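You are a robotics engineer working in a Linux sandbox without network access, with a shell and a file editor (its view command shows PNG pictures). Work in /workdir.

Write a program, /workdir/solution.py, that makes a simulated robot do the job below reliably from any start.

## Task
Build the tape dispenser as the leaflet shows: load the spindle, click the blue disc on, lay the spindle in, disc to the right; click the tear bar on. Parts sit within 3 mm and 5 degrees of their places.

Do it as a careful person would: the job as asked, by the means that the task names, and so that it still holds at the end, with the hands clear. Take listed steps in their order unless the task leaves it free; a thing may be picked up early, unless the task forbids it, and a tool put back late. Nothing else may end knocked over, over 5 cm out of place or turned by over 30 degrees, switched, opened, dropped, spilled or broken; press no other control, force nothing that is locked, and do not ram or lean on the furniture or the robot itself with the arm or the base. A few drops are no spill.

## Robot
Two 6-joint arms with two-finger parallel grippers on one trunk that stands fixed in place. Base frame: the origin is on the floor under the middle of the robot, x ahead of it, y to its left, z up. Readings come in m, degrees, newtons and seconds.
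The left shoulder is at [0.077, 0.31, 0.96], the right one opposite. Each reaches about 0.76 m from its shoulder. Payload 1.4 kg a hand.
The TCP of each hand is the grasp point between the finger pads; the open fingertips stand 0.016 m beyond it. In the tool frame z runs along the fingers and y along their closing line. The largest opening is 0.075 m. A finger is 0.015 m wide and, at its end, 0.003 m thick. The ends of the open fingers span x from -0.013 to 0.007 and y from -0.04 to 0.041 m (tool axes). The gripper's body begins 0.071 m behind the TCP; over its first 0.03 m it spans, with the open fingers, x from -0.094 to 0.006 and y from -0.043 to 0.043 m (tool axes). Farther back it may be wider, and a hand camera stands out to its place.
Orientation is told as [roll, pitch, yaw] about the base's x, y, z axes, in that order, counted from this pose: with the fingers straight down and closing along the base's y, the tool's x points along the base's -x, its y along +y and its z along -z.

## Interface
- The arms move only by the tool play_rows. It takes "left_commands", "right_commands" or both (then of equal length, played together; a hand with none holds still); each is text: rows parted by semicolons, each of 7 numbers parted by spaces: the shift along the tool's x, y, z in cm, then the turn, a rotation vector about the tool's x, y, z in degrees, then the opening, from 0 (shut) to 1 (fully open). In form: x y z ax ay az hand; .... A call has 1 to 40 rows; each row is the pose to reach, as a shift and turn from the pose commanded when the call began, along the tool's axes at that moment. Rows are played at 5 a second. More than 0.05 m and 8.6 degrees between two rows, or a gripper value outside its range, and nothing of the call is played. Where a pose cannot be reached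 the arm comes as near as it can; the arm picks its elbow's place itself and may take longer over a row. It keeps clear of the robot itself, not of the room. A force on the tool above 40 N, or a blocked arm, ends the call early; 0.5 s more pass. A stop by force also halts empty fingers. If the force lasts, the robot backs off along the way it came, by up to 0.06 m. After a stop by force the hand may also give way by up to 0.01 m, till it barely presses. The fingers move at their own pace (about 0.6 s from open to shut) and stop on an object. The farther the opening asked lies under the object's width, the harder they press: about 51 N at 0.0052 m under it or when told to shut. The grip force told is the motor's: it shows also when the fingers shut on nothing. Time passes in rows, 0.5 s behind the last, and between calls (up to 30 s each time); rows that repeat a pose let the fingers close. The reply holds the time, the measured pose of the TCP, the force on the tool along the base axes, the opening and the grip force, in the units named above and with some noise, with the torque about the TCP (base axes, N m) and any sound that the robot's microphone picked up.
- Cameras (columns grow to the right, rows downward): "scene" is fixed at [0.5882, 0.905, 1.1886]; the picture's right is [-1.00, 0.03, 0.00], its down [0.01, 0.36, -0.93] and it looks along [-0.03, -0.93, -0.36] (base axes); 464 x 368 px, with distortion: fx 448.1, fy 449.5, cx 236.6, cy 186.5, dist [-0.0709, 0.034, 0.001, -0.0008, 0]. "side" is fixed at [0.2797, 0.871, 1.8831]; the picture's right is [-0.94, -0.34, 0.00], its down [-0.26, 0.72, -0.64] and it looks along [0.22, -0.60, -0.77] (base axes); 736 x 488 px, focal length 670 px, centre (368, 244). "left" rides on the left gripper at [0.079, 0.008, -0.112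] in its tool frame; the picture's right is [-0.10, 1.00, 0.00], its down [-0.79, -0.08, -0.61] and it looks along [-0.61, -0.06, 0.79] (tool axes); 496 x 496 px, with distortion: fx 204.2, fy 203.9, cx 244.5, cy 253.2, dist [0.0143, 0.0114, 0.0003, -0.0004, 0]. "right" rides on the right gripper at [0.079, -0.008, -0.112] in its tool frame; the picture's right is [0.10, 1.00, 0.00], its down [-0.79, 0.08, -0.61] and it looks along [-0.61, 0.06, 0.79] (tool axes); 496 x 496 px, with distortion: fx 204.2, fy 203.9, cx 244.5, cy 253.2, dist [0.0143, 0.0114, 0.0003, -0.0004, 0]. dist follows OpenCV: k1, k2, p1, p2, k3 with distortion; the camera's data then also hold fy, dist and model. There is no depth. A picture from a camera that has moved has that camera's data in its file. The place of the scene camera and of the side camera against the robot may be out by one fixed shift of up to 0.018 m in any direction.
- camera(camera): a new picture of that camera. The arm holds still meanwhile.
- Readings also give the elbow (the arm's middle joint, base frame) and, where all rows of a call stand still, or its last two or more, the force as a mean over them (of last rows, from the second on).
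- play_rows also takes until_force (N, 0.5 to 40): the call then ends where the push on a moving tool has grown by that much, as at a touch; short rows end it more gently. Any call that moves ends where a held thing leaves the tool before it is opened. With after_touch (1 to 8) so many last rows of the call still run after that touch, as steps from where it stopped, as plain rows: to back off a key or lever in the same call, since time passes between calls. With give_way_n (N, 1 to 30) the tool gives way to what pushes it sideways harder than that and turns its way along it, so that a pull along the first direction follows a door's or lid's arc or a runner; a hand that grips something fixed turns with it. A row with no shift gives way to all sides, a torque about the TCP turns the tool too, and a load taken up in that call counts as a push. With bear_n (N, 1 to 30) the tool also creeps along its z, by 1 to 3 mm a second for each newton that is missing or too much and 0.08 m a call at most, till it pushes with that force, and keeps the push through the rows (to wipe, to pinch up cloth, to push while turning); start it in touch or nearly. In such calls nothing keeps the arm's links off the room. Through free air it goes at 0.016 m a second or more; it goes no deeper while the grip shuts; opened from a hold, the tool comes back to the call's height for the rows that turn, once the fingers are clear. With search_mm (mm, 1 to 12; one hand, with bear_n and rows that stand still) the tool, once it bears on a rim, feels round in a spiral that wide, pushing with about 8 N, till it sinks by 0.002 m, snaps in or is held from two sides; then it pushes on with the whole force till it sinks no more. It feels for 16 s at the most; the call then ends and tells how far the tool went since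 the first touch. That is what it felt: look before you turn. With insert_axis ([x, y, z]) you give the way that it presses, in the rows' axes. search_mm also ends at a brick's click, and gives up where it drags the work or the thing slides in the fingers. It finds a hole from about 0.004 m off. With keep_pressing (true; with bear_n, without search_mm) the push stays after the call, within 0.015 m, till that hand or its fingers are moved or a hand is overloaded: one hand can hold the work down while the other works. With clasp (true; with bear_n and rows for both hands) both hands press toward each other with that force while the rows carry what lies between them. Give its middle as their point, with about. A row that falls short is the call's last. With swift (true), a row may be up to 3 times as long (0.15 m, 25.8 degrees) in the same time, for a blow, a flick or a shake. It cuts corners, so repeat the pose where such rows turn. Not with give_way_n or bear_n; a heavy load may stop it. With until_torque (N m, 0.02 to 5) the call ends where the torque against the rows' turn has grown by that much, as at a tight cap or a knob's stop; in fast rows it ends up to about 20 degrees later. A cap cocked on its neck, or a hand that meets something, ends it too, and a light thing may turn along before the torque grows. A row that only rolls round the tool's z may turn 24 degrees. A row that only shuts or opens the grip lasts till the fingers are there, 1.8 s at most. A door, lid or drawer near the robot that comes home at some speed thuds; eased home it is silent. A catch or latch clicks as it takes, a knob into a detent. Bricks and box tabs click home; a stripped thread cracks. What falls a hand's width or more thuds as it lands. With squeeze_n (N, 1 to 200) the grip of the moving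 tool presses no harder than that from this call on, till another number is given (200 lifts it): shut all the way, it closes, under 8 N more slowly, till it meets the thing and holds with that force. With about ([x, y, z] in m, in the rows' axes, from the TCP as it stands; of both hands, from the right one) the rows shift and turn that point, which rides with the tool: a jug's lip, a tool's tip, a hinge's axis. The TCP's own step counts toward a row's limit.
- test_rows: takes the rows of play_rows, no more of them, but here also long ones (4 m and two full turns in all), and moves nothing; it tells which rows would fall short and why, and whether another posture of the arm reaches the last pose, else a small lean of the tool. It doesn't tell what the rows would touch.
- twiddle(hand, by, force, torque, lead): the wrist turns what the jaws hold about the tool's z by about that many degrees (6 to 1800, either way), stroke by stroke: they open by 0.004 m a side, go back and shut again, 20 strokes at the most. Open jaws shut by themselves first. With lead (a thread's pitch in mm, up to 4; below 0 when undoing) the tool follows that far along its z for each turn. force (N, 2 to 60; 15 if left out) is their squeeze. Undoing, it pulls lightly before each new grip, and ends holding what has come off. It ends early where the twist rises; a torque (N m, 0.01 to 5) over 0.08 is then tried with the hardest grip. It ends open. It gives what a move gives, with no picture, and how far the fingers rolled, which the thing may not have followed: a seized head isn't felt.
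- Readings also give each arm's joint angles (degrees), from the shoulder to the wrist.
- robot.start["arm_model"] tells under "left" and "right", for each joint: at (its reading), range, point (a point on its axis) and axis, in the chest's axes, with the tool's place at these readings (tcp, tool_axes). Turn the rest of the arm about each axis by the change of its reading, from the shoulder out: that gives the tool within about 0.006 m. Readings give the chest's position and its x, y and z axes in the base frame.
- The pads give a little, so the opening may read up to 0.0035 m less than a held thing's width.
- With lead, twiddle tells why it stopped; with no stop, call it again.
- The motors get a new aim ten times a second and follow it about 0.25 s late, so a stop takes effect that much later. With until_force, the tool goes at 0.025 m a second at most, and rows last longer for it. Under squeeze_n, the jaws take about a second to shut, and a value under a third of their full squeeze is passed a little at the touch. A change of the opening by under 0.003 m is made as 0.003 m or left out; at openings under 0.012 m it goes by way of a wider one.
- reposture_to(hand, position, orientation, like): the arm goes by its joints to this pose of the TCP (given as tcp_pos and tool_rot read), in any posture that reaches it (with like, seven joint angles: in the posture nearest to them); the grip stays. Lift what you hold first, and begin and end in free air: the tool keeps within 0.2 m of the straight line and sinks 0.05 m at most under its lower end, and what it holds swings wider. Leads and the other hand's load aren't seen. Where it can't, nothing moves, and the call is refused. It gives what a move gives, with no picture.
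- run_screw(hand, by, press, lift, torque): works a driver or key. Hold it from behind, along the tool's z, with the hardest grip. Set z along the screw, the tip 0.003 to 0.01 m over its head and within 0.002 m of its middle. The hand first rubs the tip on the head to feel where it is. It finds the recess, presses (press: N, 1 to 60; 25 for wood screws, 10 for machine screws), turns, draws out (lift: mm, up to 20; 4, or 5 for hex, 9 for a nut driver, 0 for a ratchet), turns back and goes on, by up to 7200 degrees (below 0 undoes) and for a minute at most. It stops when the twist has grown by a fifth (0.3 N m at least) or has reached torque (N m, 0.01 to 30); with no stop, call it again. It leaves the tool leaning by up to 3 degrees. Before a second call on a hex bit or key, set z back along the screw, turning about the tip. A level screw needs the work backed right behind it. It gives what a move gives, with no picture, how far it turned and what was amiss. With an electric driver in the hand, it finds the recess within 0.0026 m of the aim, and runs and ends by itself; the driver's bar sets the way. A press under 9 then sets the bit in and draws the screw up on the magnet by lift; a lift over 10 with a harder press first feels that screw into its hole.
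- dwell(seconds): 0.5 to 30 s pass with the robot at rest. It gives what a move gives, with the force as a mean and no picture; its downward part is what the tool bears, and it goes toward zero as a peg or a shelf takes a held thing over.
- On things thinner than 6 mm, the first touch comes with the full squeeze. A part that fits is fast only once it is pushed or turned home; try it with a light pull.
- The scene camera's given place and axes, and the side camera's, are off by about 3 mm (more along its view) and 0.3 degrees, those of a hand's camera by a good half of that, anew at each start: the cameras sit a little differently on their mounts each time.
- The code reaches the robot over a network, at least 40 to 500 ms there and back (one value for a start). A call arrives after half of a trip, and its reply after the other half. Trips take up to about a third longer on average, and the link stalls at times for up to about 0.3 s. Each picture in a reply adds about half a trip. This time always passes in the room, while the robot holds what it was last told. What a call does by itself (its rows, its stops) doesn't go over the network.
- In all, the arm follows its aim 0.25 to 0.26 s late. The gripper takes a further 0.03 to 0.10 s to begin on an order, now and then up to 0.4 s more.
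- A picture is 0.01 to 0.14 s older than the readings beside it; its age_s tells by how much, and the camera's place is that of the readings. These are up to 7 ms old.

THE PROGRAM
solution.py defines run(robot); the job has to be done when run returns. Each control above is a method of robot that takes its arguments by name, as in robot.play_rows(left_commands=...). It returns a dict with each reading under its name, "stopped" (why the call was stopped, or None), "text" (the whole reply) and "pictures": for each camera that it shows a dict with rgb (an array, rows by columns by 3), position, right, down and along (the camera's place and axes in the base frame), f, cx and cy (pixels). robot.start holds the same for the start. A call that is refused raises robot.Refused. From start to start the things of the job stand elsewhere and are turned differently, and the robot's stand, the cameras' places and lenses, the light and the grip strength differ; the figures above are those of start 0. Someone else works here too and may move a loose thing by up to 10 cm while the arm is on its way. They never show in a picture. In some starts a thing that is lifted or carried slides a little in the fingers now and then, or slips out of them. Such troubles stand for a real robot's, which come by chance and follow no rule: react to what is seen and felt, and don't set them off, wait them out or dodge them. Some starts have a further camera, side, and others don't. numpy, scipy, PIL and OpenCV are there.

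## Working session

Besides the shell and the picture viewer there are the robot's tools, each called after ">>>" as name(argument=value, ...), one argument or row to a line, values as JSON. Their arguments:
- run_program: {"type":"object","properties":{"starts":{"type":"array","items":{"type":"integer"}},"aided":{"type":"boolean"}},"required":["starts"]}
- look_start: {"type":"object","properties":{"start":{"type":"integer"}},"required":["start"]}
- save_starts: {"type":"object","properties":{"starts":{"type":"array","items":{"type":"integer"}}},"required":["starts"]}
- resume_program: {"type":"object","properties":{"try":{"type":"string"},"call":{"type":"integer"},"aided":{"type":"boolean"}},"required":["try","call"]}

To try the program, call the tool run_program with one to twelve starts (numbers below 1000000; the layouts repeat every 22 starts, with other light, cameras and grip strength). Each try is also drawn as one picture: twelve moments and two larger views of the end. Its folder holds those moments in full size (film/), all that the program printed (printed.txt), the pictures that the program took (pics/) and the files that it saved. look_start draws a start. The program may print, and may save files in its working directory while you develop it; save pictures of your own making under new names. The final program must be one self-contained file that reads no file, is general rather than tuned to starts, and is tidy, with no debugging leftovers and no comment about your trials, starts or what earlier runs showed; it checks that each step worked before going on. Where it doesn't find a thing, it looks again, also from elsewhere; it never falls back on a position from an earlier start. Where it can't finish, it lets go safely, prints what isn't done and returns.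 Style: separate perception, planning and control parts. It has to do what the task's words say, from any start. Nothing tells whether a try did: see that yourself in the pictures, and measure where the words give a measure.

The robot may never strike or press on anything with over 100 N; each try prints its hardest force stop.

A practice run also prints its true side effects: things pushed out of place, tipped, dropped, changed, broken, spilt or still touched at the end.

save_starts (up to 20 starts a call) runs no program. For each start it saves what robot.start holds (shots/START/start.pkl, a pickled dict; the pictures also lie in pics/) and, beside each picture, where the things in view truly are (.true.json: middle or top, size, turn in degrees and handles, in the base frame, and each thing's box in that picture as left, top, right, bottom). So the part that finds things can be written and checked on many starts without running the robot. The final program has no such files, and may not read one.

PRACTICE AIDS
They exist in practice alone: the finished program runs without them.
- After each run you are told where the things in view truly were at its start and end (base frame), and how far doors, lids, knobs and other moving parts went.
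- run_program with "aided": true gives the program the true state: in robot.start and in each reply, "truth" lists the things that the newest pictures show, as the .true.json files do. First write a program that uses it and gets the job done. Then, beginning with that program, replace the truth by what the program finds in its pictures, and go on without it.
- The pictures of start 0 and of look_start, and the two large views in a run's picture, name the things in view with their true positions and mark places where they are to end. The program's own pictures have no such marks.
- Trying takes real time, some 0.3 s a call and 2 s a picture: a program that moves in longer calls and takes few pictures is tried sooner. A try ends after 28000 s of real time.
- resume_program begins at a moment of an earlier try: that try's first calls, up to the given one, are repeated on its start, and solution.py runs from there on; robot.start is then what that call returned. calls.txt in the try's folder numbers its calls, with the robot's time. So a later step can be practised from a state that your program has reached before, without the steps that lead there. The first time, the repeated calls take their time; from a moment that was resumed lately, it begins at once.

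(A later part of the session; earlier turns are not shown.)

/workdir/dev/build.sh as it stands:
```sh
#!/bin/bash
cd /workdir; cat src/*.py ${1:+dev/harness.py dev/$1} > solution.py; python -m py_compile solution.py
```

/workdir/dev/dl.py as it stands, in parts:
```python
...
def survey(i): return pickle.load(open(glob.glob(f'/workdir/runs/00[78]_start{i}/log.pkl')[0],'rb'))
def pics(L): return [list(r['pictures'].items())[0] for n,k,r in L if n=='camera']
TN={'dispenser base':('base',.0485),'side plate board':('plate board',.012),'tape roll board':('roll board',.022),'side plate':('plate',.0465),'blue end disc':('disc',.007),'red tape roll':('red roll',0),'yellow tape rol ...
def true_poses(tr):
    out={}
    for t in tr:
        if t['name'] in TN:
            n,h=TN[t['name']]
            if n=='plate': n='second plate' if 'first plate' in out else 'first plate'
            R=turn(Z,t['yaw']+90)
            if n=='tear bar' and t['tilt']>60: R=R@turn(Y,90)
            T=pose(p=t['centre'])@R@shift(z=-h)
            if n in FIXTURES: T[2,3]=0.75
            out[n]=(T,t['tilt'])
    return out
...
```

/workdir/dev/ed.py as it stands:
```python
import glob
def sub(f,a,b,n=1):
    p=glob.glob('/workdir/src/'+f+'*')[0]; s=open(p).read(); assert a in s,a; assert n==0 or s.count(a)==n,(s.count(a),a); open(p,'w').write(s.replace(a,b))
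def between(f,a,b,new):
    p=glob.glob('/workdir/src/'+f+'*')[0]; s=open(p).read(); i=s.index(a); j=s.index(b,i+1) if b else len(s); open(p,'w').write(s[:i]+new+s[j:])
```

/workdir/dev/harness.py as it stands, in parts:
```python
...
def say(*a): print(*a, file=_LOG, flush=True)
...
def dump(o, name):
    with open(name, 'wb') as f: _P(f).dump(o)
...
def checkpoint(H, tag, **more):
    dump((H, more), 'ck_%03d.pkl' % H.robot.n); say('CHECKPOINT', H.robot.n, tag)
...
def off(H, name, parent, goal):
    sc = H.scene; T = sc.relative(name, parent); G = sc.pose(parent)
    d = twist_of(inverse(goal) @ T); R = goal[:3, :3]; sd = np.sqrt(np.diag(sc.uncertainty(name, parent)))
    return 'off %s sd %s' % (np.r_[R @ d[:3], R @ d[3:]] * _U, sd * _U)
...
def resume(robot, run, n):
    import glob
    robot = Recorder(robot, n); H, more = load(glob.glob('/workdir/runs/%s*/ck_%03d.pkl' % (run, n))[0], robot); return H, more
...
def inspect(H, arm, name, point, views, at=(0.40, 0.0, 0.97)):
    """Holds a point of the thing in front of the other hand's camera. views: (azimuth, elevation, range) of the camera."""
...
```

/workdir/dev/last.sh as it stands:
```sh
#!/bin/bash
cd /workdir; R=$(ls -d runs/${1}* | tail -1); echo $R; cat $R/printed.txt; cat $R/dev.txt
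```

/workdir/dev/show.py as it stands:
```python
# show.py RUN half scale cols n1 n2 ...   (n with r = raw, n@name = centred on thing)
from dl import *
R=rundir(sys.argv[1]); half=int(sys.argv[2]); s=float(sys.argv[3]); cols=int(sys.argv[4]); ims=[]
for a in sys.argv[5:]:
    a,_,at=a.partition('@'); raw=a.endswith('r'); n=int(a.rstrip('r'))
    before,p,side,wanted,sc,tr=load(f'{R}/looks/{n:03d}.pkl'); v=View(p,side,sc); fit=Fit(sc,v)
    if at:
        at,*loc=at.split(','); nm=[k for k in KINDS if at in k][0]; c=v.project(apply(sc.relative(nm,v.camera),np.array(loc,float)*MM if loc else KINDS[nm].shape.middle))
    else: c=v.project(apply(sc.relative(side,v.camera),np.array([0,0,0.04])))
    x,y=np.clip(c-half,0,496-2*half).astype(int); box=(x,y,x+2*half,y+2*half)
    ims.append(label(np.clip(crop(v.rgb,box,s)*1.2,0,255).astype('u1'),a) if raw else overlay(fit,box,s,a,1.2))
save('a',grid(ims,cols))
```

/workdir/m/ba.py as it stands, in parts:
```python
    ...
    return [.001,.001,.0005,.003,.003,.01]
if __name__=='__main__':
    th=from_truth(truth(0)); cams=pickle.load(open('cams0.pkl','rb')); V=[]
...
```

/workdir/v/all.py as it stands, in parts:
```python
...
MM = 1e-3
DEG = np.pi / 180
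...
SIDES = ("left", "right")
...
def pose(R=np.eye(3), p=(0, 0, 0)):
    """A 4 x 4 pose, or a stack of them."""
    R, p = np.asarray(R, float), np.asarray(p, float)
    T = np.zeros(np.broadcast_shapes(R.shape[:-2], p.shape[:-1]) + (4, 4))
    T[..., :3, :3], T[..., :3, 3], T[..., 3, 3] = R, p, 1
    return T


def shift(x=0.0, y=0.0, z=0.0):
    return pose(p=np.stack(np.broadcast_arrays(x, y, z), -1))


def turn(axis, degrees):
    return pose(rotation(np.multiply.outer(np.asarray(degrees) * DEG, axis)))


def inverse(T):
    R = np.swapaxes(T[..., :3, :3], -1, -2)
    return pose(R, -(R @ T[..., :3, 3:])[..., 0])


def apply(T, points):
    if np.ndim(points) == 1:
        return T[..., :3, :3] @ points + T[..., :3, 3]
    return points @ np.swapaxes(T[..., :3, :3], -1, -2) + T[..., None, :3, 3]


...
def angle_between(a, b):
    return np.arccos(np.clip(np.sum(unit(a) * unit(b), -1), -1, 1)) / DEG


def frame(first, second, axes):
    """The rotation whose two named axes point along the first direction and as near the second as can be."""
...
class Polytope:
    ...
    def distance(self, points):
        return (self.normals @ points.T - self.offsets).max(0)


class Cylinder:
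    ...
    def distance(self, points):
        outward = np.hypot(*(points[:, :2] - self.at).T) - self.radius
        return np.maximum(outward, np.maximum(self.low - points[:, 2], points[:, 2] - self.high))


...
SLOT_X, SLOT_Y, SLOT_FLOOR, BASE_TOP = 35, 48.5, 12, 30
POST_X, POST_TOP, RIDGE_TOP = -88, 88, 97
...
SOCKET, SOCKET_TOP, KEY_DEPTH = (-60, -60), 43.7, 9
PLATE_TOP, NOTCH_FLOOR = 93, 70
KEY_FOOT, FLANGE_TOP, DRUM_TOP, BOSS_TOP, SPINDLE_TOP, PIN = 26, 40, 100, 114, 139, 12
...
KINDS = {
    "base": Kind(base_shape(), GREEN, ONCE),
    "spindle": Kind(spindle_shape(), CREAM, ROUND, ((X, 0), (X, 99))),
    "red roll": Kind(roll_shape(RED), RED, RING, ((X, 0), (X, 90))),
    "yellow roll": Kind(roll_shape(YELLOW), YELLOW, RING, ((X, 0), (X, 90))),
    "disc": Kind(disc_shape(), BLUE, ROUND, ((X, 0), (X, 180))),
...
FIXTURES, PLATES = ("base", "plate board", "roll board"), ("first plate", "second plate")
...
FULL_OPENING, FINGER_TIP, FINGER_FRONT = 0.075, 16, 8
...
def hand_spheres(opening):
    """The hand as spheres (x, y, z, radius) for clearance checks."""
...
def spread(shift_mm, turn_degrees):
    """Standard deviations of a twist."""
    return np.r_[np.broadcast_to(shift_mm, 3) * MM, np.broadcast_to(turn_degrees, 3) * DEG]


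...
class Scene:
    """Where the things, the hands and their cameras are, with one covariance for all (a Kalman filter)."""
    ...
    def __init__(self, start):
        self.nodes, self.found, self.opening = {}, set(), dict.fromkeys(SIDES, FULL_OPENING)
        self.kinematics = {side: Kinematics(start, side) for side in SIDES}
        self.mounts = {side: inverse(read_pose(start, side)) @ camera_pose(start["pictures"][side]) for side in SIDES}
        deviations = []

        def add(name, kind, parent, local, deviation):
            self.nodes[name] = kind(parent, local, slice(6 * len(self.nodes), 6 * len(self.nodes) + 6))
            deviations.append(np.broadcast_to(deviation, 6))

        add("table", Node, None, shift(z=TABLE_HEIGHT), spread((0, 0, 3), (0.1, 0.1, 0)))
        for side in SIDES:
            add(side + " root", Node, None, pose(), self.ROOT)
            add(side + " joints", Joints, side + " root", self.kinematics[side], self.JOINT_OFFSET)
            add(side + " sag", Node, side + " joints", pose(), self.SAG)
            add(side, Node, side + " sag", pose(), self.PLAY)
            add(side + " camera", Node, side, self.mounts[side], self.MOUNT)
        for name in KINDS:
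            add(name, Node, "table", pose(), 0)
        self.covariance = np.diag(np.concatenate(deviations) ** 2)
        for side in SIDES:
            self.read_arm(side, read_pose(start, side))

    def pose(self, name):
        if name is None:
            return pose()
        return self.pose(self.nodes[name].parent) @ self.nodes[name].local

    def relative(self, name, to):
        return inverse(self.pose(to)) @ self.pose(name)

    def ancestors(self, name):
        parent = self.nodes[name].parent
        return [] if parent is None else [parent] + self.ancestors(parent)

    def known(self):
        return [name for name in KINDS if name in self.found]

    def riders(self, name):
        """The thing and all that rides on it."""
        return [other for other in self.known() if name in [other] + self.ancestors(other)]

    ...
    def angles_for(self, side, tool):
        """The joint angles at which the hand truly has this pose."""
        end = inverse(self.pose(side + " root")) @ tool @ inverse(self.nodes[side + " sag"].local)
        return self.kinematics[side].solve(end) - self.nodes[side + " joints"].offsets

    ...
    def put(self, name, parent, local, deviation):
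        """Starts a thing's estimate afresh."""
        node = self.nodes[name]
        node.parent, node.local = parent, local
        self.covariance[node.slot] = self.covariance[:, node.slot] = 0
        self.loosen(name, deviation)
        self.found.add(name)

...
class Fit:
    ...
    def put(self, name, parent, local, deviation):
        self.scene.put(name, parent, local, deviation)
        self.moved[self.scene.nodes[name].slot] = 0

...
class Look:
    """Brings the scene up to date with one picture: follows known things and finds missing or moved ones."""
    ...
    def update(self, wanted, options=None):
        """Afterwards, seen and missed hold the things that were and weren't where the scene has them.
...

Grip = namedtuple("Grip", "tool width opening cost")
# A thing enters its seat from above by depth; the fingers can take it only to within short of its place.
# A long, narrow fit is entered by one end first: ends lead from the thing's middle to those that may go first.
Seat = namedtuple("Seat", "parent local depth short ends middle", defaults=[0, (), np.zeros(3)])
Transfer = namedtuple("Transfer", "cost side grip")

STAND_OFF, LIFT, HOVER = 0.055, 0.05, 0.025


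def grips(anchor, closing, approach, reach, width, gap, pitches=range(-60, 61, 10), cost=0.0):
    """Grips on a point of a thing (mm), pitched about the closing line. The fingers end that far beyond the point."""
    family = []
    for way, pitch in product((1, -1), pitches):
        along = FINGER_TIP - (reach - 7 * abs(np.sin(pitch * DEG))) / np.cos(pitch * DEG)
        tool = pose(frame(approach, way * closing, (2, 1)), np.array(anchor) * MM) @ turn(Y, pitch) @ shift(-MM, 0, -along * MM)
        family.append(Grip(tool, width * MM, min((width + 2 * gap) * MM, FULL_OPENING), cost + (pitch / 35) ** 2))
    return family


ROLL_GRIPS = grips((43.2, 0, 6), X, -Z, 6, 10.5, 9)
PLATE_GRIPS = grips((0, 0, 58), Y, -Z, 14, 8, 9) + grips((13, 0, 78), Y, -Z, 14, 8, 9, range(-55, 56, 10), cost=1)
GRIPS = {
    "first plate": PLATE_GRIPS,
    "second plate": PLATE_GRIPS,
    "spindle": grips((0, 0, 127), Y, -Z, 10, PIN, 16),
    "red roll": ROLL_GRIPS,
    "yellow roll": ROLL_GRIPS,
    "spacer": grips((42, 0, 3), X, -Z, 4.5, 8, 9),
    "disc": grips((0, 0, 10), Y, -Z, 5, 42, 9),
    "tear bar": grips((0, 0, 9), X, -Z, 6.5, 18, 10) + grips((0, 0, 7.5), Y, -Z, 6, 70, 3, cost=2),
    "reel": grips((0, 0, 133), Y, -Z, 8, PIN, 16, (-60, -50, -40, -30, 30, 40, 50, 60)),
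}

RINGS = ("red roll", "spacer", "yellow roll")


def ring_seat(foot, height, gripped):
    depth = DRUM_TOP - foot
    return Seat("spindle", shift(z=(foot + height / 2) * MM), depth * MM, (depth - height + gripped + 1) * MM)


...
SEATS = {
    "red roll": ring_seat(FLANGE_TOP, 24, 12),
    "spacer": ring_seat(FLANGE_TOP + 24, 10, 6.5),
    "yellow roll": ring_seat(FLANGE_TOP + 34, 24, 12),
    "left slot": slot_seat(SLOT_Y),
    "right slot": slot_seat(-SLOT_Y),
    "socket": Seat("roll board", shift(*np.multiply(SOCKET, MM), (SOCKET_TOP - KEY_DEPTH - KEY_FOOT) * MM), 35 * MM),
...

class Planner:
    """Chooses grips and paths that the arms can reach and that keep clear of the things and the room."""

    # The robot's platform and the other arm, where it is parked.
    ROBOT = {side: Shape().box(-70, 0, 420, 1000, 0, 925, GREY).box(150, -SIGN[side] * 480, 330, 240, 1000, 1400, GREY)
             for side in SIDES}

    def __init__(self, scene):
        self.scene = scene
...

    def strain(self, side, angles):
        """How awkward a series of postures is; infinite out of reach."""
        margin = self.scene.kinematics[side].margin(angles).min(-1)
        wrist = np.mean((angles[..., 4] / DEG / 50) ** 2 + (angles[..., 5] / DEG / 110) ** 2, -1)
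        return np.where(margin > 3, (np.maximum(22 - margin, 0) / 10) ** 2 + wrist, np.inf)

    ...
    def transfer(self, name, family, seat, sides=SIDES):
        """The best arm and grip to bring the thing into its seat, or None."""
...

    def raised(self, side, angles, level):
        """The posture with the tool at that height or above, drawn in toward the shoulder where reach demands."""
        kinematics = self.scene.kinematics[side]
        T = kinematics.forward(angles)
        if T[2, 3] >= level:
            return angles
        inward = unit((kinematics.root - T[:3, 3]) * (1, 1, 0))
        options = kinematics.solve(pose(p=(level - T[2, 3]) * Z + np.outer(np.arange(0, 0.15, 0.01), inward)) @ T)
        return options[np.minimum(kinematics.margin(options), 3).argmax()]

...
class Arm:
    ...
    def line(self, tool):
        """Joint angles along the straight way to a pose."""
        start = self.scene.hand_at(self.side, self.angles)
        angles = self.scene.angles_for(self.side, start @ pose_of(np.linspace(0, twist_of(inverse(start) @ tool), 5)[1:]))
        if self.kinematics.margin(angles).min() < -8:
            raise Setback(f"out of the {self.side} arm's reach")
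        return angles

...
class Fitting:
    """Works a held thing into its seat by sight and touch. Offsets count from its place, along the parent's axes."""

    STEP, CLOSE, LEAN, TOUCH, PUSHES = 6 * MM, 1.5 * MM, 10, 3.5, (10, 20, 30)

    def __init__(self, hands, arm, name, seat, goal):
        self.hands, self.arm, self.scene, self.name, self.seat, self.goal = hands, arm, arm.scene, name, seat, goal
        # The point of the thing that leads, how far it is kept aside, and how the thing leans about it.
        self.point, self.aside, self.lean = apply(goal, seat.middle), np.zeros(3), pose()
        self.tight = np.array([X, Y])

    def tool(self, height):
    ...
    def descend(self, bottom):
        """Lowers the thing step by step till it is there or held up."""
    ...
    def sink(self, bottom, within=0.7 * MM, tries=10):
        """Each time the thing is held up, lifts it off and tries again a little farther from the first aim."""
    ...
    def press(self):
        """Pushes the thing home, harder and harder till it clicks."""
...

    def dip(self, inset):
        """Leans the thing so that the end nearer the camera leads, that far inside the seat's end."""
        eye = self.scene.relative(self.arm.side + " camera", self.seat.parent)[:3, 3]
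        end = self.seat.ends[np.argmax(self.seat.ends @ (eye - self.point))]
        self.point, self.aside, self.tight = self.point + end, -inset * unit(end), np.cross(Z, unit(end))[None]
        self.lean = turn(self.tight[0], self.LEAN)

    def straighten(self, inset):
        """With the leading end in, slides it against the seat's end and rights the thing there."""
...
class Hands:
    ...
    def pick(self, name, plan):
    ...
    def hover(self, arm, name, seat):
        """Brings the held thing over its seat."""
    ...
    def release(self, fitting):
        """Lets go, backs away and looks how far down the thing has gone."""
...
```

View /workdir/v/a.png

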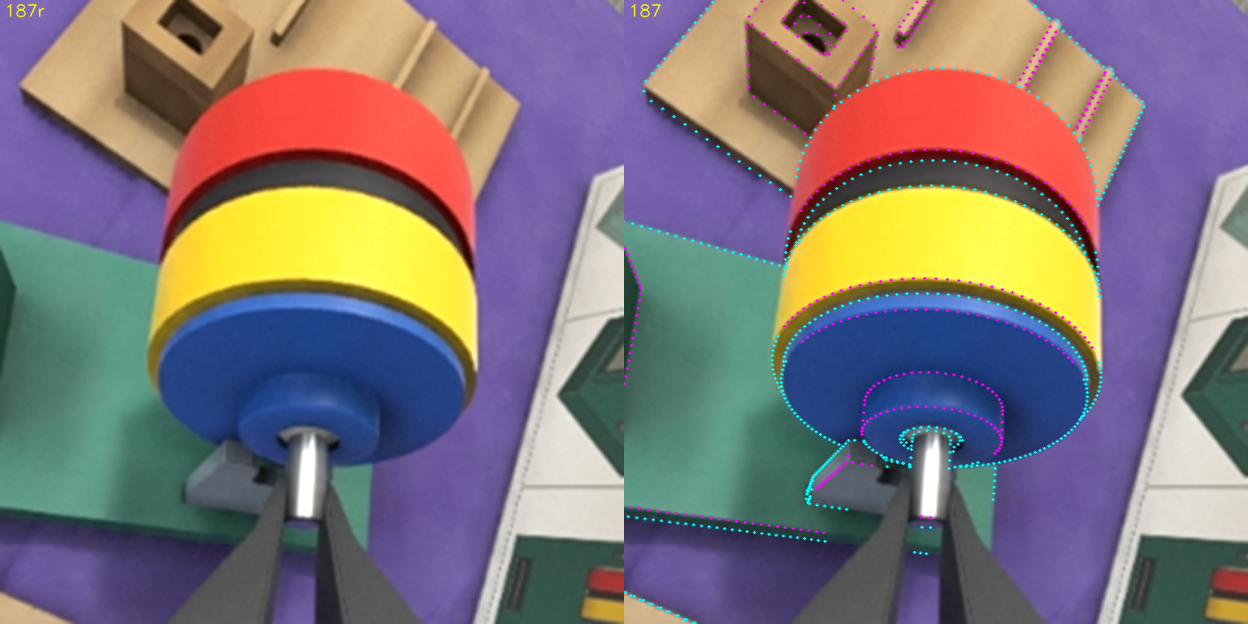

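```bash
cd /workdir/dev; export OMP_NUM_THREADS=1 OPENBLAS_NUM_THREADS=1; python - <<'E'
from ed import *
sub('g_','def dip(self, inset):','def dip(self, inset, lean):')
sub('g_','self.lean = turn(self.tight[0], self.LEAN)','self.lean = turn(self.tight[0], lean)')
sub('g_','STEP, CLOSE, LEAN, TOUCH, PUSHES = 6 * MM, 1.5 * MM, 10, 3.5','STEP, CLOSE, TOUCH, PUSHES = 6 * MM, 1.5 * MM, 3.5')
E
cat > e7.py <<'E'
def run(robot):
    H, more = resume(robot, '023', 187); sc = H.scene; f = more['f']; seat = f.seat; name = f.name
    try:
        f.dip(2 * MM, 5); f.sink(seat.depth - 8 * MM, 1.2 * MM); f.straighten(2 * MM); say(f.descend(0))
        H.release(f); say('RELEASED', off(H, name, seat.parent, f.goal)); checkpoint(H, 'reel in')
        name = 'tear bar'; seat = SEATS['ridge']; plan = H.planner.transfer(name, GRIPS[name], seat)
        arm = H.pick(name, plan); checkpoint(H, 'picked bar', side=arm.side)
        inspect(H, arm, name, (0, 0, 0), [(90, -45, 0.11), (70, -60, 0.11), (110, -25, 0.11), (90, 10, 0.11)], at=(0.33, -0.03, 1.10))
    except Exception: _tb.print_exc()
E
./build.sh e7.py
```

```text
(no output)
```

>>> resume_program(
  try="023_start3",
  call=187,
  aided=true,
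)

```text
start 3: the program ran to its end; ended at 476 s after 40 calls; force stops 0; side effects: td bar is still touched; picture: runs/024_start3/film.png
truly, at the start (base frame, m): dispenser base middle [0.426, 0.026, 0.798], turned -69.0 degrees; side plate middle [0.435, -0.142, 0.804], turned -90.0 degrees; side plate middle [0.435, -0.198, 0.804], turned -90.0 degrees; tape spindle middle [0.34, 0.2, 0.827], turned -90.0 degrees; red tape roll middle [0.333, 0.392, 0.772], turned 26.0 degrees; yellow tape roll middle [0.465, 0.32, 0.778], turned -90.0 degrees; spacer ring middle [0.465, 0.2, 0.771], turned -90.0 degrees; blue end disc middle [0.345, -0.17, 0.773], turned -90.0 degrees; tear bar middle [0.259, -0.242, 0.765], turned -107.0 degrees; side plate board middle [0.365, -0.17, 0.762], turned -90.0 degrees; tape roll board middle [0.4, 0.26, 0.772], turned -90.0 degrees; tape dispenser leaflet middle [0.721, 0.177, 0.883], turned -84.0 degrees
truly, at the end (base frame, m): dispenser base middle [0.426, 0.026, 0.798], turned -69.0 degrees; side plate middle [0.441, 0.084, 0.808], turned -69.0 degrees; side plate middle [0.476, -0.007, 0.808], turned -69.0 degrees; tape spindle middle [0.458, 0.037, 0.838], turned -159.0 degrees; red tape roll middle [0.452, 0.053, 0.837], turned -159.0 degrees; yellow tape roll middle [0.464, 0.022, 0.837], turned -159.0 degrees; spacer ring middle [0.458, 0.037, 0.837], turned -159.0 degrees; blue end disc middle [0.471, 0.003, 0.837], turned -159.0 degrees; tear bar middle [0.37, -0.067, 1.04], turned -107.0 degrees; side plate board middle [0.365, -0.169, 0.762], turned -90.0 degrees; tape roll board middle [0.4, 0.26, 0.772], turned -90.0 degrees
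```

```bash
cd /workdir/dev; ./last.sh | cut -c1-230
```

```text
runs/024_start3
190 look r 2.1s base 190/0.80 spindle 345/0.73  true-est [ 0.3 -4.3  2.4] low 808 tilt 93/94
190   seen off [ 0.5  0.2 34.4] rot [ 4.   0.7 -0.3] F [-6.4 -0.3 -0.8]
191   go 28.4/0 off [ 0.4  1.8 27.5] rot [ 5.3 -0.2  0.1] F [-3.4 -0.6  0.8]
192 look r 1.7s base 197/0.80 spindle 337/0.73  true-est [ 1.2 -4.8  2.2] low 801 tilt 95/95
192   seen off [ 0.2  1.  27.7] rot [ 5.1 -0.1  0. ] F [-3.4 -0.6  0.8]
193   go 27.7/0 off [ 0.2 -2.7 24.8] rot [4.2 0.1 0.1] F [-6.5  0.1 -1.5]
194   go 25.7/0 off [ 0.5 -4.  19. ] rot [ 0.8  0.  -0. ] F [ 6.8  0.4 -5.5]
195   go 22.7/0 off [ 0.3 -3.5 16.7] rot [-1.4  0.2  0.1] F [ 4.8  0.8 -5.1]
196 look r 1.5s base 217/0.74 spindle 313/0.74  true-est [ 1.5 -5.5  1.7] low 786 tilt 88/88
196   seen off [-1.2 -2.1 14.2] rot [-1.8  0.3  0.3] F [ 4.8  0.8 -5.1]
197   go 8.2/0 off [-1.3  0.4  6.7] rot [-0.4 -0.2  0.2] F [ 0.  -0.6 -0.8]
198   go 0.7/0 off [-0.3 -0.7 -0.2] rot [-0.3  0.3  0.1] F [-3.5 -0.5 -1.2]
199 look r 1.9s base 251/0.77 spindle 295/0.75  true-est [ 1.3 -4.2  1.8] low 775 tilt 89/90
199   seen off [-0.4 -0.5  1.1] rot [-0.4  0.5  0.1] F [-3.5 -0.5 -1.2]
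True
203 look r 1.6s spindle 241/0.68  true-est [ 0.4 -5.3  2.9] low 774 tilt 90/90
RELEASED off [-0.6 -0.4 -0.7  0.2  0.1  0.2] sd [0.4 0.4 0.4 0.2 0.2 1. ]
CHECKPOINT 203 reel in
206 look r 1.3s tear bar 82/0.58  true-est [ 3.8 -5.2 -0.5] low 758 tilt 0/1
208 look r 1.3s tear bar 83/0.67  true-est [ 3.8 -5.2 -0.6] low 758 tilt 0/1
213 look r 1.7s tear bar 46/0.45  true-est [ 3.9 -5.1  0.4] low 758 tilt 0/0
215 look r 1.4s tear bar 47/0.69  true-est [ 3.7 -5.3 -0.2] low 808 tilt 0/1
CHECKPOINT 215 picked bar
inspect 90 -45 0.11 -0.3829408735472549
inspect 70 -60 0.11 -2.649014933788807
inspect 110 -25 0.11 0.7517108508770709
220 look l 1.5s  
inspect 90 10 0.11 1.0
224 look l 1.6s  
```

```bash
cd /workdir/dev; export OMP_NUM_THREADS=1 OPENBLAS_NUM_THREADS=1; python show.py 024 80 2.8 3 220r@tear 224r@tear 215r@tear 220@tear 224@tear 215@tear
```

```text
(no output)
```

View /workdir/v/a.png

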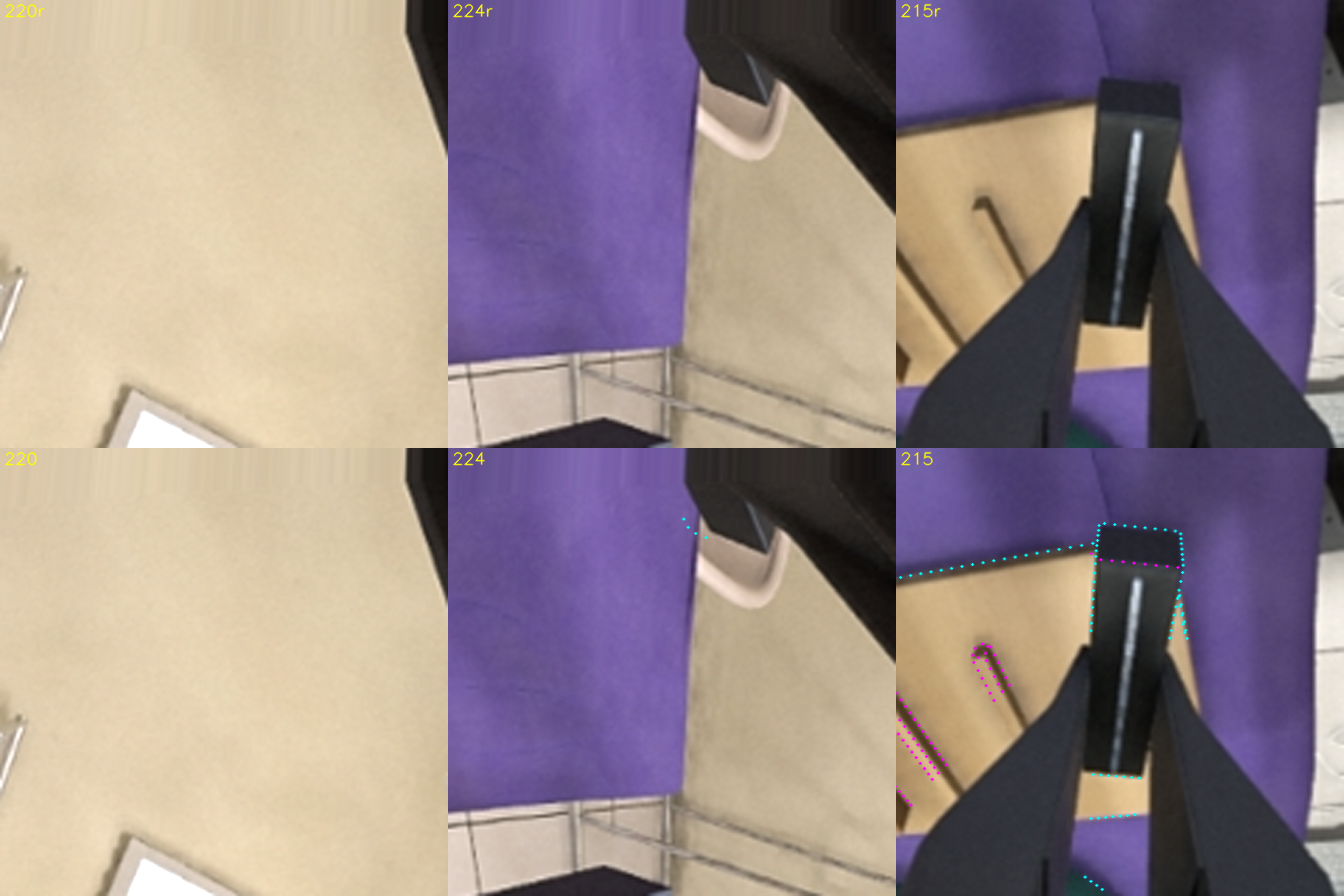

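```bash
cd /workdir/dev; cat > e7.py <<'E'
def run(robot):
    H, more = resume(robot, '024', 215); sc = H.scene; arm = H.arms[more['side']]; name = 'tear bar'; seat = SEATS['ridge']
    try:
        f = H.hover(arm, name, seat); checkpoint(H, 'hover', f=f)
        f.dip(-4 * MM, 10); f.sink(seat.depth - 5 * MM); f.straighten(-4 * MM); say(f.descend(1.5 * MM)); say('PRESS', f.press())
        H.release(f); say('RELEASED', off(H, name, seat.parent, f.goal)); checkpoint(H, 'bar in')
    except Exception: _tb.print_exc()
E
./build.sh e7.py
```

```text
(no output)
```

>>> resume_program(
  try="024_start3",
  call=215,
  aided=true,
)

```text
start 3: the program ran to its end; ended at 498 s after 36 calls; force stops 0; side effects: none; picture: runs/025_start3/film.png
truly, at the start (base frame, m): dispenser base middle [0.426, 0.026, 0.798], turned -69.0 degrees; side plate middle [0.435, -0.142, 0.804], turned -90.0 degrees; side plate middle [0.435, -0.198, 0.804], turned -90.0 degrees; tape spindle middle [0.34, 0.2, 0.827], turned -90.0 degrees; red tape roll middle [0.333, 0.392, 0.772], turned 26.0 degrees; yellow tape roll middle [0.465, 0.32, 0.778], turned -90.0 degrees; spacer ring middle [0.465, 0.2, 0.771], turned -90.0 degrees; blue end disc middle [0.345, -0.17, 0.773], turned -90.0 degrees; tear bar middle [0.259, -0.242, 0.765], turned -107.0 degrees; side plate board middle [0.365, -0.17, 0.762], turned -90.0 degrees; tape roll board middle [0.4, 0.26, 0.772], turned -90.0 degrees; tape dispenser leaflet middle [0.721, 0.177, 0.883], turned -84.0 degrees
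truly, at the end (base frame, m): dispenser base middle [0.426, 0.026, 0.798], turned -69.0 degrees; side plate middle [0.441, 0.084, 0.808], turned -69.0 degrees; side plate middle [0.476, -0.007, 0.808], turned -69.0 degrees; tape spindle middle [0.458, 0.037, 0.837], turned -159.0 degrees; red tape roll middle [0.452, 0.053, 0.837], turned -159.0 degrees; yellow tape roll middle [0.464, 0.022, 0.837], turned -159.0 degrees; spacer ring middle [0.458, 0.037, 0.837], turned -159.0 degrees; blue end disc middle [0.471, 0.003, 0.837], turned -159.0 degrees; tear bar middle [0.344, -0.006, 0.846], turned -69.0 degrees; side plate board middle [0.365, -0.169, 0.762], turned -90.0 degrees; tape roll board middle [0.4, 0.26, 0.772], turned -90.0 degrees; tape dispenser leaflet middle [0.721, 0.177, 0.883], turned -84.0 degrees
```

```bash
cd /workdir/dev; ./last.sh | cut -c1-230
```

```text
runs/025_start3
217 look r 1.4s base 430/0.74 tear bar 45/0.88  true-est [ 1.8 -6.   2.1] low 871 tilt 1/1
CHECKPOINT 217 hover
220 look r 1.3s base 423/0.76 tear bar 45/0.85  true-est [ 1.2 -6.5  2.7] low 851 tilt 9/9
220   seen off [ 0.4 -5.9 12.7] rot [ 9.2 -0.2  0.3] F [1.3 1.8 0.3]
221   go 6.7/0 off [-1.5 -2.4  7.2] rot [10.2  0.3  0. ] F [1.3 0.8 4.3]
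222 look r 1.8s base 394/0.74 tear bar 45/0.85  true-est [ 1.4 -6.5  1.9] low 845 tilt 10/10
222   seen off [-2.2 -2.7  7. ] rot [10.2  0.5 -0.1] F [1.3 0.8 4.3]
223   go 2.5/0 off [-1.5 -3.   7.5] rot [10.3  0.3 -0.1] F [-3.  -0.6 10.8]
224 look r 1.6s base 387/0.74 tear bar 45/0.82  true-est [ 1.4 -6.5  2.9] low 845 tilt 10/10
224   seen off [-2.2 -2.6  6.9] rot [10.5  0.2 -0.2] F [-3.  -0.6 10.8]
225   go 9.9/0 off [ 0.  -4.8 10.6] rot [ 9.8 -0.1 -0.3] F [ 0.2  0.1 -3. ]
228 look r 1.4s base 387/0.75 tear bar 45/0.78  true-est [ 1.8 -6.4  3. ] low 849 tilt 9/9
228   seen off [-0.8 -6.7 10.4] rot [ 9.2 -0.  -0.2] F [-0.6 -0.5  0.8]
231 look r 1.3s base 388/0.75 tear bar 45/0.87  true-est [ 2.2 -6.8  2.9] low 848 tilt 9/10
231   seen off [-1.9 -5.8  9.3] rot [9.6 0.1 0.1] F [ 4.1  3.5 -0.2]
234 look r 1.4s base 385/0.75 tear bar 45/0.88  true-est [ 2.  -7.1  2.1] low 849 tilt 10/10
234   seen off [-1.4 -4.5 10.9] rot [10.   0.2 -0.3] F [ 0.2  0.1 -1.7]
237 look r 1.3s base 379/0.76 tear bar 45/0.87  true-est [ 1.8 -6.4  2.5] low 848 tilt 10/10
237   seen off [-1.9 -3.9  9.4] rot [10.2  0.2  0.1] F [2.5 2.6 0.2]
238   go 3.4/0 off [-0.3 -3.7  3.8] rot [10.2 -0.1  0.2] F [0.3 0.3 1.8]
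239 look r 1.8s base 376/0.76 tear bar 45/0.76  true-est [ 1.7 -6.7  2.4] low 843 tilt 10/10
239   seen off [-0.6 -4.1  4.5] rot [10.1 -0.1  0.2] F [0.3 0.3 1.8]
240   go 4.5/0 off [-0.2  1.9  4.7] rot [ 9.6 -0.3 -0.1] F [-2.2 -3.7 -0.7]
241   go 2.5/0 off [-0.3  2.8  2.9] rot [ 5.1 -0.2 -0.2] F [-2.9 -3.8 -0.5]
242   go -0.5/0 off [-0.2  2.1 -0.1] rot [-0.1  0.1 -0.1] F [-1.5 -3.1 -0.1]
243 look r 1.5s base 370/0.78 tear bar 45/0.79  true-est [ 1.2 -6.9  2.6] low 840 tilt 1/0
243   seen off [-0.5  1.8  0.4] rot [ 0.1  0.1 -0.1] F [-1.5 -3.1 -0.1]
True
244   go -1.6/10 off [-0.1  0.9  0.4] rot [ 0.2 -0.  -0.2] F [-0.1  1.6  9.4]
245 look r 1.7s base 371/0.79 tear bar 37/0.70  true-est [ 2.  -6.4  3.4] low 839 tilt 0/0
245   seen off [-0.4  1.3 -0.4] rot [ 0.4 -0.1 -0.2] F [-0.1  1.6  9.4]
   ! 246 {'heard': 'snap'}
246   go -2.4/20 off [-1.5  0.8 -0. ] rot [ 0.2  0.6 -0.1] F [-1.7 -1.1 19.5]
247 look r 1.9s base 370/0.79 tear bar 35/0.68  true-est [ 1.9 -6.8  3.5] low 838 tilt 0/1
247   seen off [-0.2  1.8 -1.5] rot [ 0.9 -0.  -0.3] F [-1.7 -1.1 19.5]
PRESS True
251 look r 1.2s tear bar 70/0.70  true-est [ 1.4 -5.6  2.1] low 838 tilt 0/1
RELEASED off [-0.2  0.2 -0.1 -0.6  0.4  0.3] sd [0.3 0.6 1.  0.7 1.3 0.3]
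CHECKPOINT 251 bar in
```

```bash
cd /workdir/dev; export OMP_NUM_THREADS=1 OPENBLAS_NUM_THREADS=1; cp -r ../src ../m/src_025; python - <<'E'
from ed import *
between('f_','Grip = namedtuple','class Planner','''Grip = namedtuple("Grip", "tool width opening cost")
Hold = namedtuple("Hold", "cost side grip")
# A long, narrow fit is entered by one of its ends, leaning, that far inside the seat's end and at first that deep.
Entry = namedtuple("Entry", "ends lean inset bite")
# A thing enters its seat from above by depth, aimed within some distance. It is safely in below the height
# "enough", and the fingers can take it down to "short".
Seat = namedtuple("Seat", "parent local depth within enough short entry middle", defaults=[0, None, np.zeros(3)])

STAND_OFF, LIFT, HOVER = 0.055, 0.05, 0.025


def grips(anchor, closing, approach, reach, width, gap, pitches=range(-60, 61, 10), cost=0.0):
    """Grips on a point of a thing (mm), pitched about the closing line. The fingers end that far beyond the point."""
    family = []
    for way, pitch in product((1, -1), pitches):
        along = FINGER_TIP - (reach - 7 * abs(np.sin(pitch * DEG))) / np.cos(pitch * DEG)
        tool = pose(frame(approach, way * closing, (2, 1)), np.array(anchor) * MM) @ turn(Y, pitch) @ shift(-MM, 0, -along * MM)
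        family.append(Grip(tool, width * MM, min((width + 2 * gap) * MM, FULL_OPENING), cost + (pitch / 35) ** 2))
    return family


def pivots(anchor, closing, approach, reach, width, gap, pitches, cost):
    """Grips that swing about a point, with the fingertips that far past it."""
    upright = grips(anchor, closing, approach, reach, width, gap, [0], cost)
    pivot = shift(MM, 0, (FINGER_TIP - reach) * MM)
    return [grip._replace(tool=grip.tool @ pivot @ turn(Y, pitch) @ inverse(pivot)) for grip in upright for pitch in pitches]


ROLL_GRIPS = grips((43.2, 0, 6), X, -Z, 6, 10.5, 9)
PLATE_GRIPS = (grips((0, 0, 58), Y, -Z, 14, 8, 9) + grips((13, 0, 78), Y, -Z, 14, 8, 9, range(-55, 56, 10), cost=1)
               + grips((0, 0, 30), X, -Y, 3, 56, 8, range(-60, 61, 10), cost=5))
GRIPS = {
    "first plate": PLATE_GRIPS,
    "second plate": PLATE_GRIPS,
    "spindle": grips((0, 0, 127), Y, -Z, 10, PIN, 16),
    "red roll": ROLL_GRIPS,
    "yellow roll": ROLL_GRIPS,
    "spacer": grips((42, 0, 3), X, -Z, 4.5, 8, 9),
    "disc": grips((0, 0, 10), Y, -Z, 5, 42, 9),
    "tear bar": grips((0, 0, 9), X, -Z, 6.5, 18, 10) + pivots((0, 0, 9), Y, -Z, 2, 70, 3, range(-120, 121, 10), 4),
    "reel": (grips((0, 0, 133), Y, -Z, 8, PIN, 16, (-60, -50, -40, -30, 30, 40, 50, 60))
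             + grips((36, 0, 69.8), Z, -X, 9, 68.5, 4, (-20, 0, 20), cost=6)),
}

RINGS = ("red roll", "spacer", "yellow roll")
# Where shut fingertips press a thing down that hangs above its place.
TAPS = {name: grips((KINDS[name].shape.high[0] / MM - 3, 0, KINDS[name].shape.high[2] / MM), X, -Z - X / 5, 0, 0, 0,
                    range(-40, 41, 10)) for name in RINGS}
TAPS |= dict.fromkeys(PLATES, grips((15, 0, PLATE_TOP), X, -Z, 0, 0, 0, (0,)) + grips((15, 0, PLATE_TOP), Y, -Z, 0, 0, 0))
# The tilts about x in which a thing can be put down safely.
STEADY = {"spindle": turn(X, [95]), "tear bar": turn(Y, [0, 90])} | dict.fromkeys(PLATES, turn(X, [90]))


def ring_seat(foot, height, gripped):
    depth = DRUM_TOP - foot
    short = (depth - height + gripped + 1) * MM
    return Seat("spindle", shift(z=(foot + height / 2) * MM), depth * MM, 1.2 * MM, short, short)


def slot_seat(y):
    return Seat("base", shift(SLOT_X * MM, y * MM, SLOT_FLOOR * MM), (BASE_TOP - SLOT_FLOOR) * MM, 0.7 * MM, 10 * MM, 2 * MM,
                Entry(np.outer((28 * MM, -28 * MM), X), 10, 5 * MM, 6 * MM))


REEL_MIDDLE = (KEY_FOOT + BOSS_TOP) / 2 * MM * Z
SEATS = {
    "socket": Seat("roll board", shift(*np.multiply(SOCKET, MM), (SOCKET_TOP - KEY_DEPTH - KEY_FOOT) * MM),
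                   (KEY_DEPTH + KEY_FOOT) * MM, 0.8 * MM, (KEY_DEPTH + 3) * MM),
    "left slot": slot_seat(SLOT_Y),
    "right slot": slot_seat(-SLOT_Y),
    "red roll": ring_seat(FLANGE_TOP, 24, 12),
    "spacer": ring_seat(FLANGE_TOP + 24, 10, 6.5),
    "yellow roll": ring_seat(FLANGE_TOP + 34, 24, 12),
    "boss": Seat("spindle", shift(z=DRUM_TOP * MM), (SPINDLE_TOP - DRUM_TOP) * MM, MM, 6 * MM, 3 * MM),
    "notches": Seat("base", shift(SLOT_X * MM, 0, (SLOT_FLOOR + NOTCH_FLOOR + PIN / 2) * MM) @ turn(X, 90) @ pose(p=-REEL_MIDDLE),
                    35 * MM, 1.2 * MM, 13 * MM, 0, Entry(np.outer(-44 * MM, Y), 5, 2 * MM, 8 * MM), REEL_MIDDLE),
    "ridge": Seat("base", shift(POST_X * MM, 0, POST_TOP * MM), (RIDGE_TOP - POST_TOP) * MM, 0.7 * MM, 4 * MM, 1.5 * MM,
                  Entry(np.outer((29 * MM, -29 * MM), Y), 10, -4 * MM, 5 * MM)),
}


''')
between('f_','    def strain(self','    def raised(','''    def postures(self, side, tools, rise):
        """For each tool pose, the joint angles on its way in and up, and how awkward they are; infinite out of reach."""
        ways = np.stack([tools @ shift(z=-back) for back in (0, 0.01, 0.025, STAND_OFF)] + [shift(z=rise) @ tools], -3)
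        angles, bulk = self.scene.angles_for(side, ways), hand_spheres(0)[-8:]
        margin = self.scene.kinematics[side].margin(angles).min(-1)
        height = (apply(tools, bulk[:, :3])[..., 2] - bulk[:, 3]).min(-1) - self.scene.pose("table")[2, 3]
        wrist = np.mean((angles[..., 4] / DEG / 50) ** 2 + (angles[..., 5] / DEG / 110) ** 2, -1)
        return angles, np.where((margin > 3) & (height > 0), (np.maximum(22 - margin, 0) / 10) ** 2 + wrist, np.inf)

    def stance(self, side, tools, opening, rise, work, ignore=()):
        """The cost and the number of the best of these tool poses.

        The fingers may come close to the work; from all else the arm had better keep a distance.
        """
        (angles, strains), best = self.postures(side, tools, rise), (np.inf, 0)
        for k in np.argsort(strains):
            if strains[k] >= best[0]:
                break
            gaps = self.gaps(side, angles[k], opening, ignore=ignore)
            crowding = sum(max(1 - gap / (0.004 if name in work else 0.015), 0) ** 2 for name, gap in gaps.items())
            if min(gaps.values()) > 0:
                best = min(best, (strains[k] + 3 * crowding, k))
        return best

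    def placing(self, name, hold, seat):
        """The cost and the pose of the best way to have the thing in its seat with this hold."""
        poses, grip = seat.local @ KINDS[name].symmetry, hold.grip
        cost, k = self.stance(hold.side, shift(z=seat.short) @ self.scene.pose(seat.parent) @ poses @ grip.tool,
                              min(grip.width + 0.008, FULL_OPENING), seat.depth - seat.short + HOVER, [seat.parent],
                              self.scene.riders(name))
        return cost, poses[k]

    def pickings(self, name, family):
        """The best hold for each arm and each grip that can take the thing where it is."""
        holds = []
        for grip, side in product(family, SIDES):
            tools = KINDS[name].symmetry @ grip.tool
            cost, k = self.stance(side, self.scene.pose(name) @ tools, grip.opening, LIFT, self.scene.riders(name) + ["table"])
            holds.append(Hold(grip.cost + cost, side, grip._replace(tool=tools[k])))
        return sorted((hold for hold in holds if hold.cost < np.inf), key=lambda hold: hold.cost)

    def cheapest(self, name, holds, seat):
        """The hold that brings the thing into the seat at the least cost in all, or None."""
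        best = Hold(np.inf, None, None)
        for hold in holds:
            if hold.cost < best.cost and (cost := hold.cost + self.placing(name, hold, seat)[0]) < best.cost:
                best = hold._replace(cost=cost)
        return best

    def resting_places(self, name):
        """Poses on bare parts of the table in which the thing lies steadily."""
        scene, kind = self.scene, KINDS[name]
        spots = np.stack(np.meshgrid(np.arange(0.22, 0.47, 0.04), np.arange(-0.42, 0.43, 0.06), [0.0]), -1).reshape(-1, 3)
        for other in set(scene.known()) - set(scene.riders(name)):
            shape, local = KINDS[other].shape, apply(scene.relative("table", other), spots)
            spots = spots[np.linalg.norm(local - np.clip(local, shape.low, shape.high), axis=1) > kind.shape.radius + 0.012]
        outline = np.concatenate([apply(scene.relative(rider, name), KINDS[rider].outline) for rider in scene.riders(name)])
        rests = STEADY.get(name, pose()[None]) @ pose(p=-kind.shape.middle)
        rests = shift(z=-apply(rests, outline)[..., 2].min(-1)) @ rests
        return (pose(p=spots)[:, None, None] @ turn(Z, np.arange(0, 360, 20))[:, None] @ rests).reshape(-1, 4, 4)

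    def stopover(self, name, firsts, lasts=()):
        """Where best to put the thing down with one of the first holds, so that one of the last can take it up.

        Gives the first hold, with the cost of it all, and the place as a seat.
        """
        places, best = self.resting_places(name), (Hold(np.inf, None, None), None)
        symmetry = KINDS[name].symmetry[::3 if KINDS[name].round else 1]
        bounds = np.zeros(len(places))
        for holds in filter(None, (firsts, lasts)):
            tools = self.scene.pose("table") @ places[:, None] @ symmetry
            bounds += np.min([hold.cost + self.postures(hold.side, tools @ hold.grip.tool, LIFT)[1].min(1) for hold in holds], 0)
        for k in np.argsort(bounds)[:40]:
            if bounds[k] >= best[0].cost or not firsts:
                break
            seat = Seat("table", places[k], HOVER, 2 * MM, 5 * MM)
            hold = self.cheapest(name, firsts, seat)
            cost = hold.cost + (self.cheapest(name, lasts, seat).cost if lasts else 0)
            if cost < best[0].cost:
                best = hold._replace(cost=cost), seat
        return best

    def transfer(self, name, family, seat, holds):
        """The best of these holds, and where to take the thing with it: into its seat, or to a stopover first."""
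        direct = self.cheapest(name, holds, seat)
        if direct.cost < self.EASY:
            return direct, seat
        lasts = [Hold(grip.cost, side, grip) for grip, side in product(family, SIDES)]
        lasts = [hold._replace(cost=hold.cost + self.placing(name, hold, seat)[0]) for hold in lasts]
        lasts = sorted((hold for hold in lasts if hold.cost < np.inf), key=lambda hold: hold.cost)
        staged, place = self.stopover(name, holds[:40], lasts[:24]) if lasts else (direct, seat)
        return (staged, place) if staged.cost + self.DETOUR < direct.cost else (direct, seat)

''')
sub('f_','''             for side in SIDES}

    def __init__''','''             for side in SIDES}
    EASY, DETOUR = 9, 3  # a cost that needs no second thought, and the cost of putting a thing down on the way

    def __init__''')
sub('f_','''        """The hold that brings the thing into the seat at the least cost in all, or None."""''','''        """The hold that brings the thing into the seat at the least cost in all."""''')
sub('c_','''        return [name for name in KINDS if name in self.found]''','''        return [name for name in KINDS if self.found >= KINDS.keys() & {name, *self.ancestors(name)}]''')
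E
cat > mk.py <<'E'
from dl import *
for i in map(int,sys.argv[1:]):
    L=survey(i); sc=Scene(L[0][2])
    for j,(side,p) in enumerate(pics(L)): Look(sc,p,side).update([n for n in KINDS if n not in PLATES and (j or n not in('plate board','tear bar'))])
    pickle.dump(sc,open(f'/workdir/v/scene{i}.pkl','wb'))
E
cat > p1.py <<'E'
from dl import *
import dl, __main__
def load(i):
    class Un(pickle.Unpickler):
        def find_class(s,m,n): return getattr(dl,n) if m in('dl','__main__') else super().find_class(m,n)
    return Un(open(f'/workdir/v/scene{i}.pkl','rb')).load()
def pitch(g): return np.arccos(-g.tool[2,2])/DEG
if __name__=='__main__':
  for i in map(int,sys.argv[1:]):
    sc=load(i); P=Planner(sc); out='%2d'%i; t=time.time()
    for name,fam,seat in (('spindle',0,'socket'),('first plate',0,'left slot'),('second plate',0,'right slot'),('red roll',0,'red roll'),('spacer',0,'spacer'),('yellow roll',0,'yellow roll'),('disc',0,'boss'),('spindle','reel','notches'),('tear bar',0,'ridge')):
        S=SEATS[seat]; G=GRIPS[fam or name]; out+='|%s '%seat[:2]
        for k in range(3):
            p,s=P.transfer(name,G,S,P.pickings(name,G))
            out+='%s%.0f%s:%.1f '%(p.side[0],pitch(p.grip),'W'*(p.grip.width>0.05),p.cost) if p.side else 'NONE '
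            if s is S: break
            sc.put(name,'table',s.local,spread(1,1)); out+='>(%.2f %.2f t%.0f) '%(*s.local[:2,3],angle_between(s.local[:3,2],Z))
        sc.put(name,S.parent,S.local,spread(1,1))
    print(out,'%.0fs'%(time.time()-t),flush=True)
E
(python mk.py $(seq 0 10); python p1.py $(seq 0 10) > ../v/p1a.txt 2>&1) & (python mk.py $(seq 11 21); python p1.py $(seq 11 21) > ../v/p1b.txt 2>&1); wait; cat ../v/p1a.txt ../v/p1b.txt
```

```text
 0|so l10:0.1 |le r30:1.1 |ri r20:0.4 |re l10:4.5 |sp l0:5.0 |ye l20:4.7 |bo r40:3.6 |no r40:4.9 |ri r10:3.0  4s
 1|so l10:0.1 |le r30:1.1 |ri r50:2.8 |re l0:4.5 |sp l0:3.2 |ye l10:4.5 |bo l30:4.1 |no l30:4.8 |ri NONE  5s
 2|so l10:0.1 |le r30:1.2 |ri r10:0.4 |re l10:4.5 |sp l0:2.9 |ye l10:4.5 |bo l30:3.5 |no r40:4.9 |ri NONE  5s
 3|so l10:0.1 |le r30:1.0 |ri r20:0.4 |re l10:4.5 |sp l0:3.1 |ye l10:4.5 |bo l30:4.1 |no r40:4.9 |ri r10:1.8  5s
 4|so l10:0.1 |le r55:7.3 |ri r35:2.3 |re l10:4.5 |sp l0:4.3 |ye l10:4.5 |bo r40:3.9 |no r40:5.1 |ri l80W:6.9  4s
/workdir/dev/p1.py:7: RuntimeWarning: invalid value encountered in arccos
  def pitch(g): return np.arccos(-g.tool[2,2])/DEG
 5|so l10:0.1 |le r10:0.1 |ri r10:0.1 |re l10:4.5 |sp lnan:4.9 |ye l10:4.5 |bo r30:3.3 |no l30:4.2 |ri l40:4.1  4s
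 6|so l10:0.2 |le r45:3.1 |ri r30:0.9 |re l10:4.5 |sp l30:6.3 |ye l30:5.0 |bo r40:3.6 |no r40:4.8 |ri NONE  5s
 7|so l10:0.1 |le r30:1.0 |ri r20:0.4 |re l10:4.6 |sp l0:5.4 |ye l10:4.5 |bo r30:2.9 |no r40:5.0 |ri r0:3.2  4s
 8|so l20:0.3 |le r10:0.1 |ri r20:0.4 |re l10:4.7 |sp l30:6.4 |ye l20:4.7 |bo r30:2.9 |no l30:5.2 |ri NONE  3s
 9|so l10:0.1 |le r35:2.8 |ri r30:0.9 |re l10:4.5 |sp l0:3.8 |ye l10:4.5 |bo r40:3.7 |no r40:5.0 |ri r70W:6.6  4s
10|so l10:0.1 |le r30:1.0 |ri r10:0.2 |re l0:4.7 |sp l0:2.9 |ye l10:4.5 |bo r30:2.9 |no r40:4.9 |ri r10:2.5  5s
11|so l10:0.1 |le r20:0.4 |ri r10:0.1 |re l10:4.5 |sp l0:4.9 |ye l10:4.5 |bo r30:2.9 |no r30:4.7 |ri r10:2.5  4s
12|so l10:0.1 |le r20:1.2 |ri r40:2.2 |re l10:4.5 |sp l0:5.2 |ye l20:4.6 |bo r50:4.6 |no l40:4.9 |ri r10:6.6 >(0.30 0.12 t0) r50:3.5  5s
13|so l10:0.2 |le NONE |ri r30:1.4 |re l10:4.5 |sp l20:6.1 |ye l10:4.5 |bo l40:4.7 |no l60:6.6 |ri r20:2.2  4s
14|so l10:0.1 |le r30:1.0 |ri r20:0.4 |re l10:4.6 |sp l0:5.0 |ye l10:4.5 |bo r40:3.9 |no r40:5.0 |ri r10:2.9  4s
15|so l10:0.1 |le r10:0.1 |ri r10:0.2 |re l0:4.6 |sp l0:4.8 |ye l10:4.5 |bo r30:2.9 |no l30:4.3 |ri r40:5.8  5s
16|so l10:0.1 |le l45:4.6 |ri r55:7.5 |re l10:4.5 |sp l0:6.0 |ye l30:5.0 |bo l30:3.8 |no r60:6.3 |ri l20:4.1  3s
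/workdir/dev/p1.py:7: RuntimeWarning: invalid value encountered in arccos
  def pitch(g): return np.arccos(-g.tool[2,2])/DEG
17|so l10:0.1 |le r35:2.4 |ri r30:0.8 |re l10:4.5 |sp lnan:4.7 |ye l10:4.5 |bo r40:3.6 |no r40:5.0 |ri r10:3.6  4s
18|so l10:0.1 |le r55:7.7 |ri r35:2.6 |re l10:4.5 |sp l0:5.4 |ye l10:4.6 |bo l40:4.4 |no r50:5.7 |ri l40:4.3  4s
19|so l10:0.1 |le r20:0.4 |ri r10:0.1 |re l10:4.5 |sp l0:3.2 |ye l10:4.5 |bo r10:2.3 |no r30:4.8 |ri r20:3.0  5s
20|so l20:0.3 |le r20:0.4 |ri r20:0.3 |re l20:4.6 |sp l30:6.7 |ye l30:5.1 |bo r30:2.9 |no r40:4.9 |ri NONE  3s
21|so l0:0.1 |le r35:2.4 |ri r20:0.8 |re l10:4.7 |sp l0:2.8 |ye l10:4.5 |bo l30:4.1 |no r40:4.9 |ri NONE  6s
```

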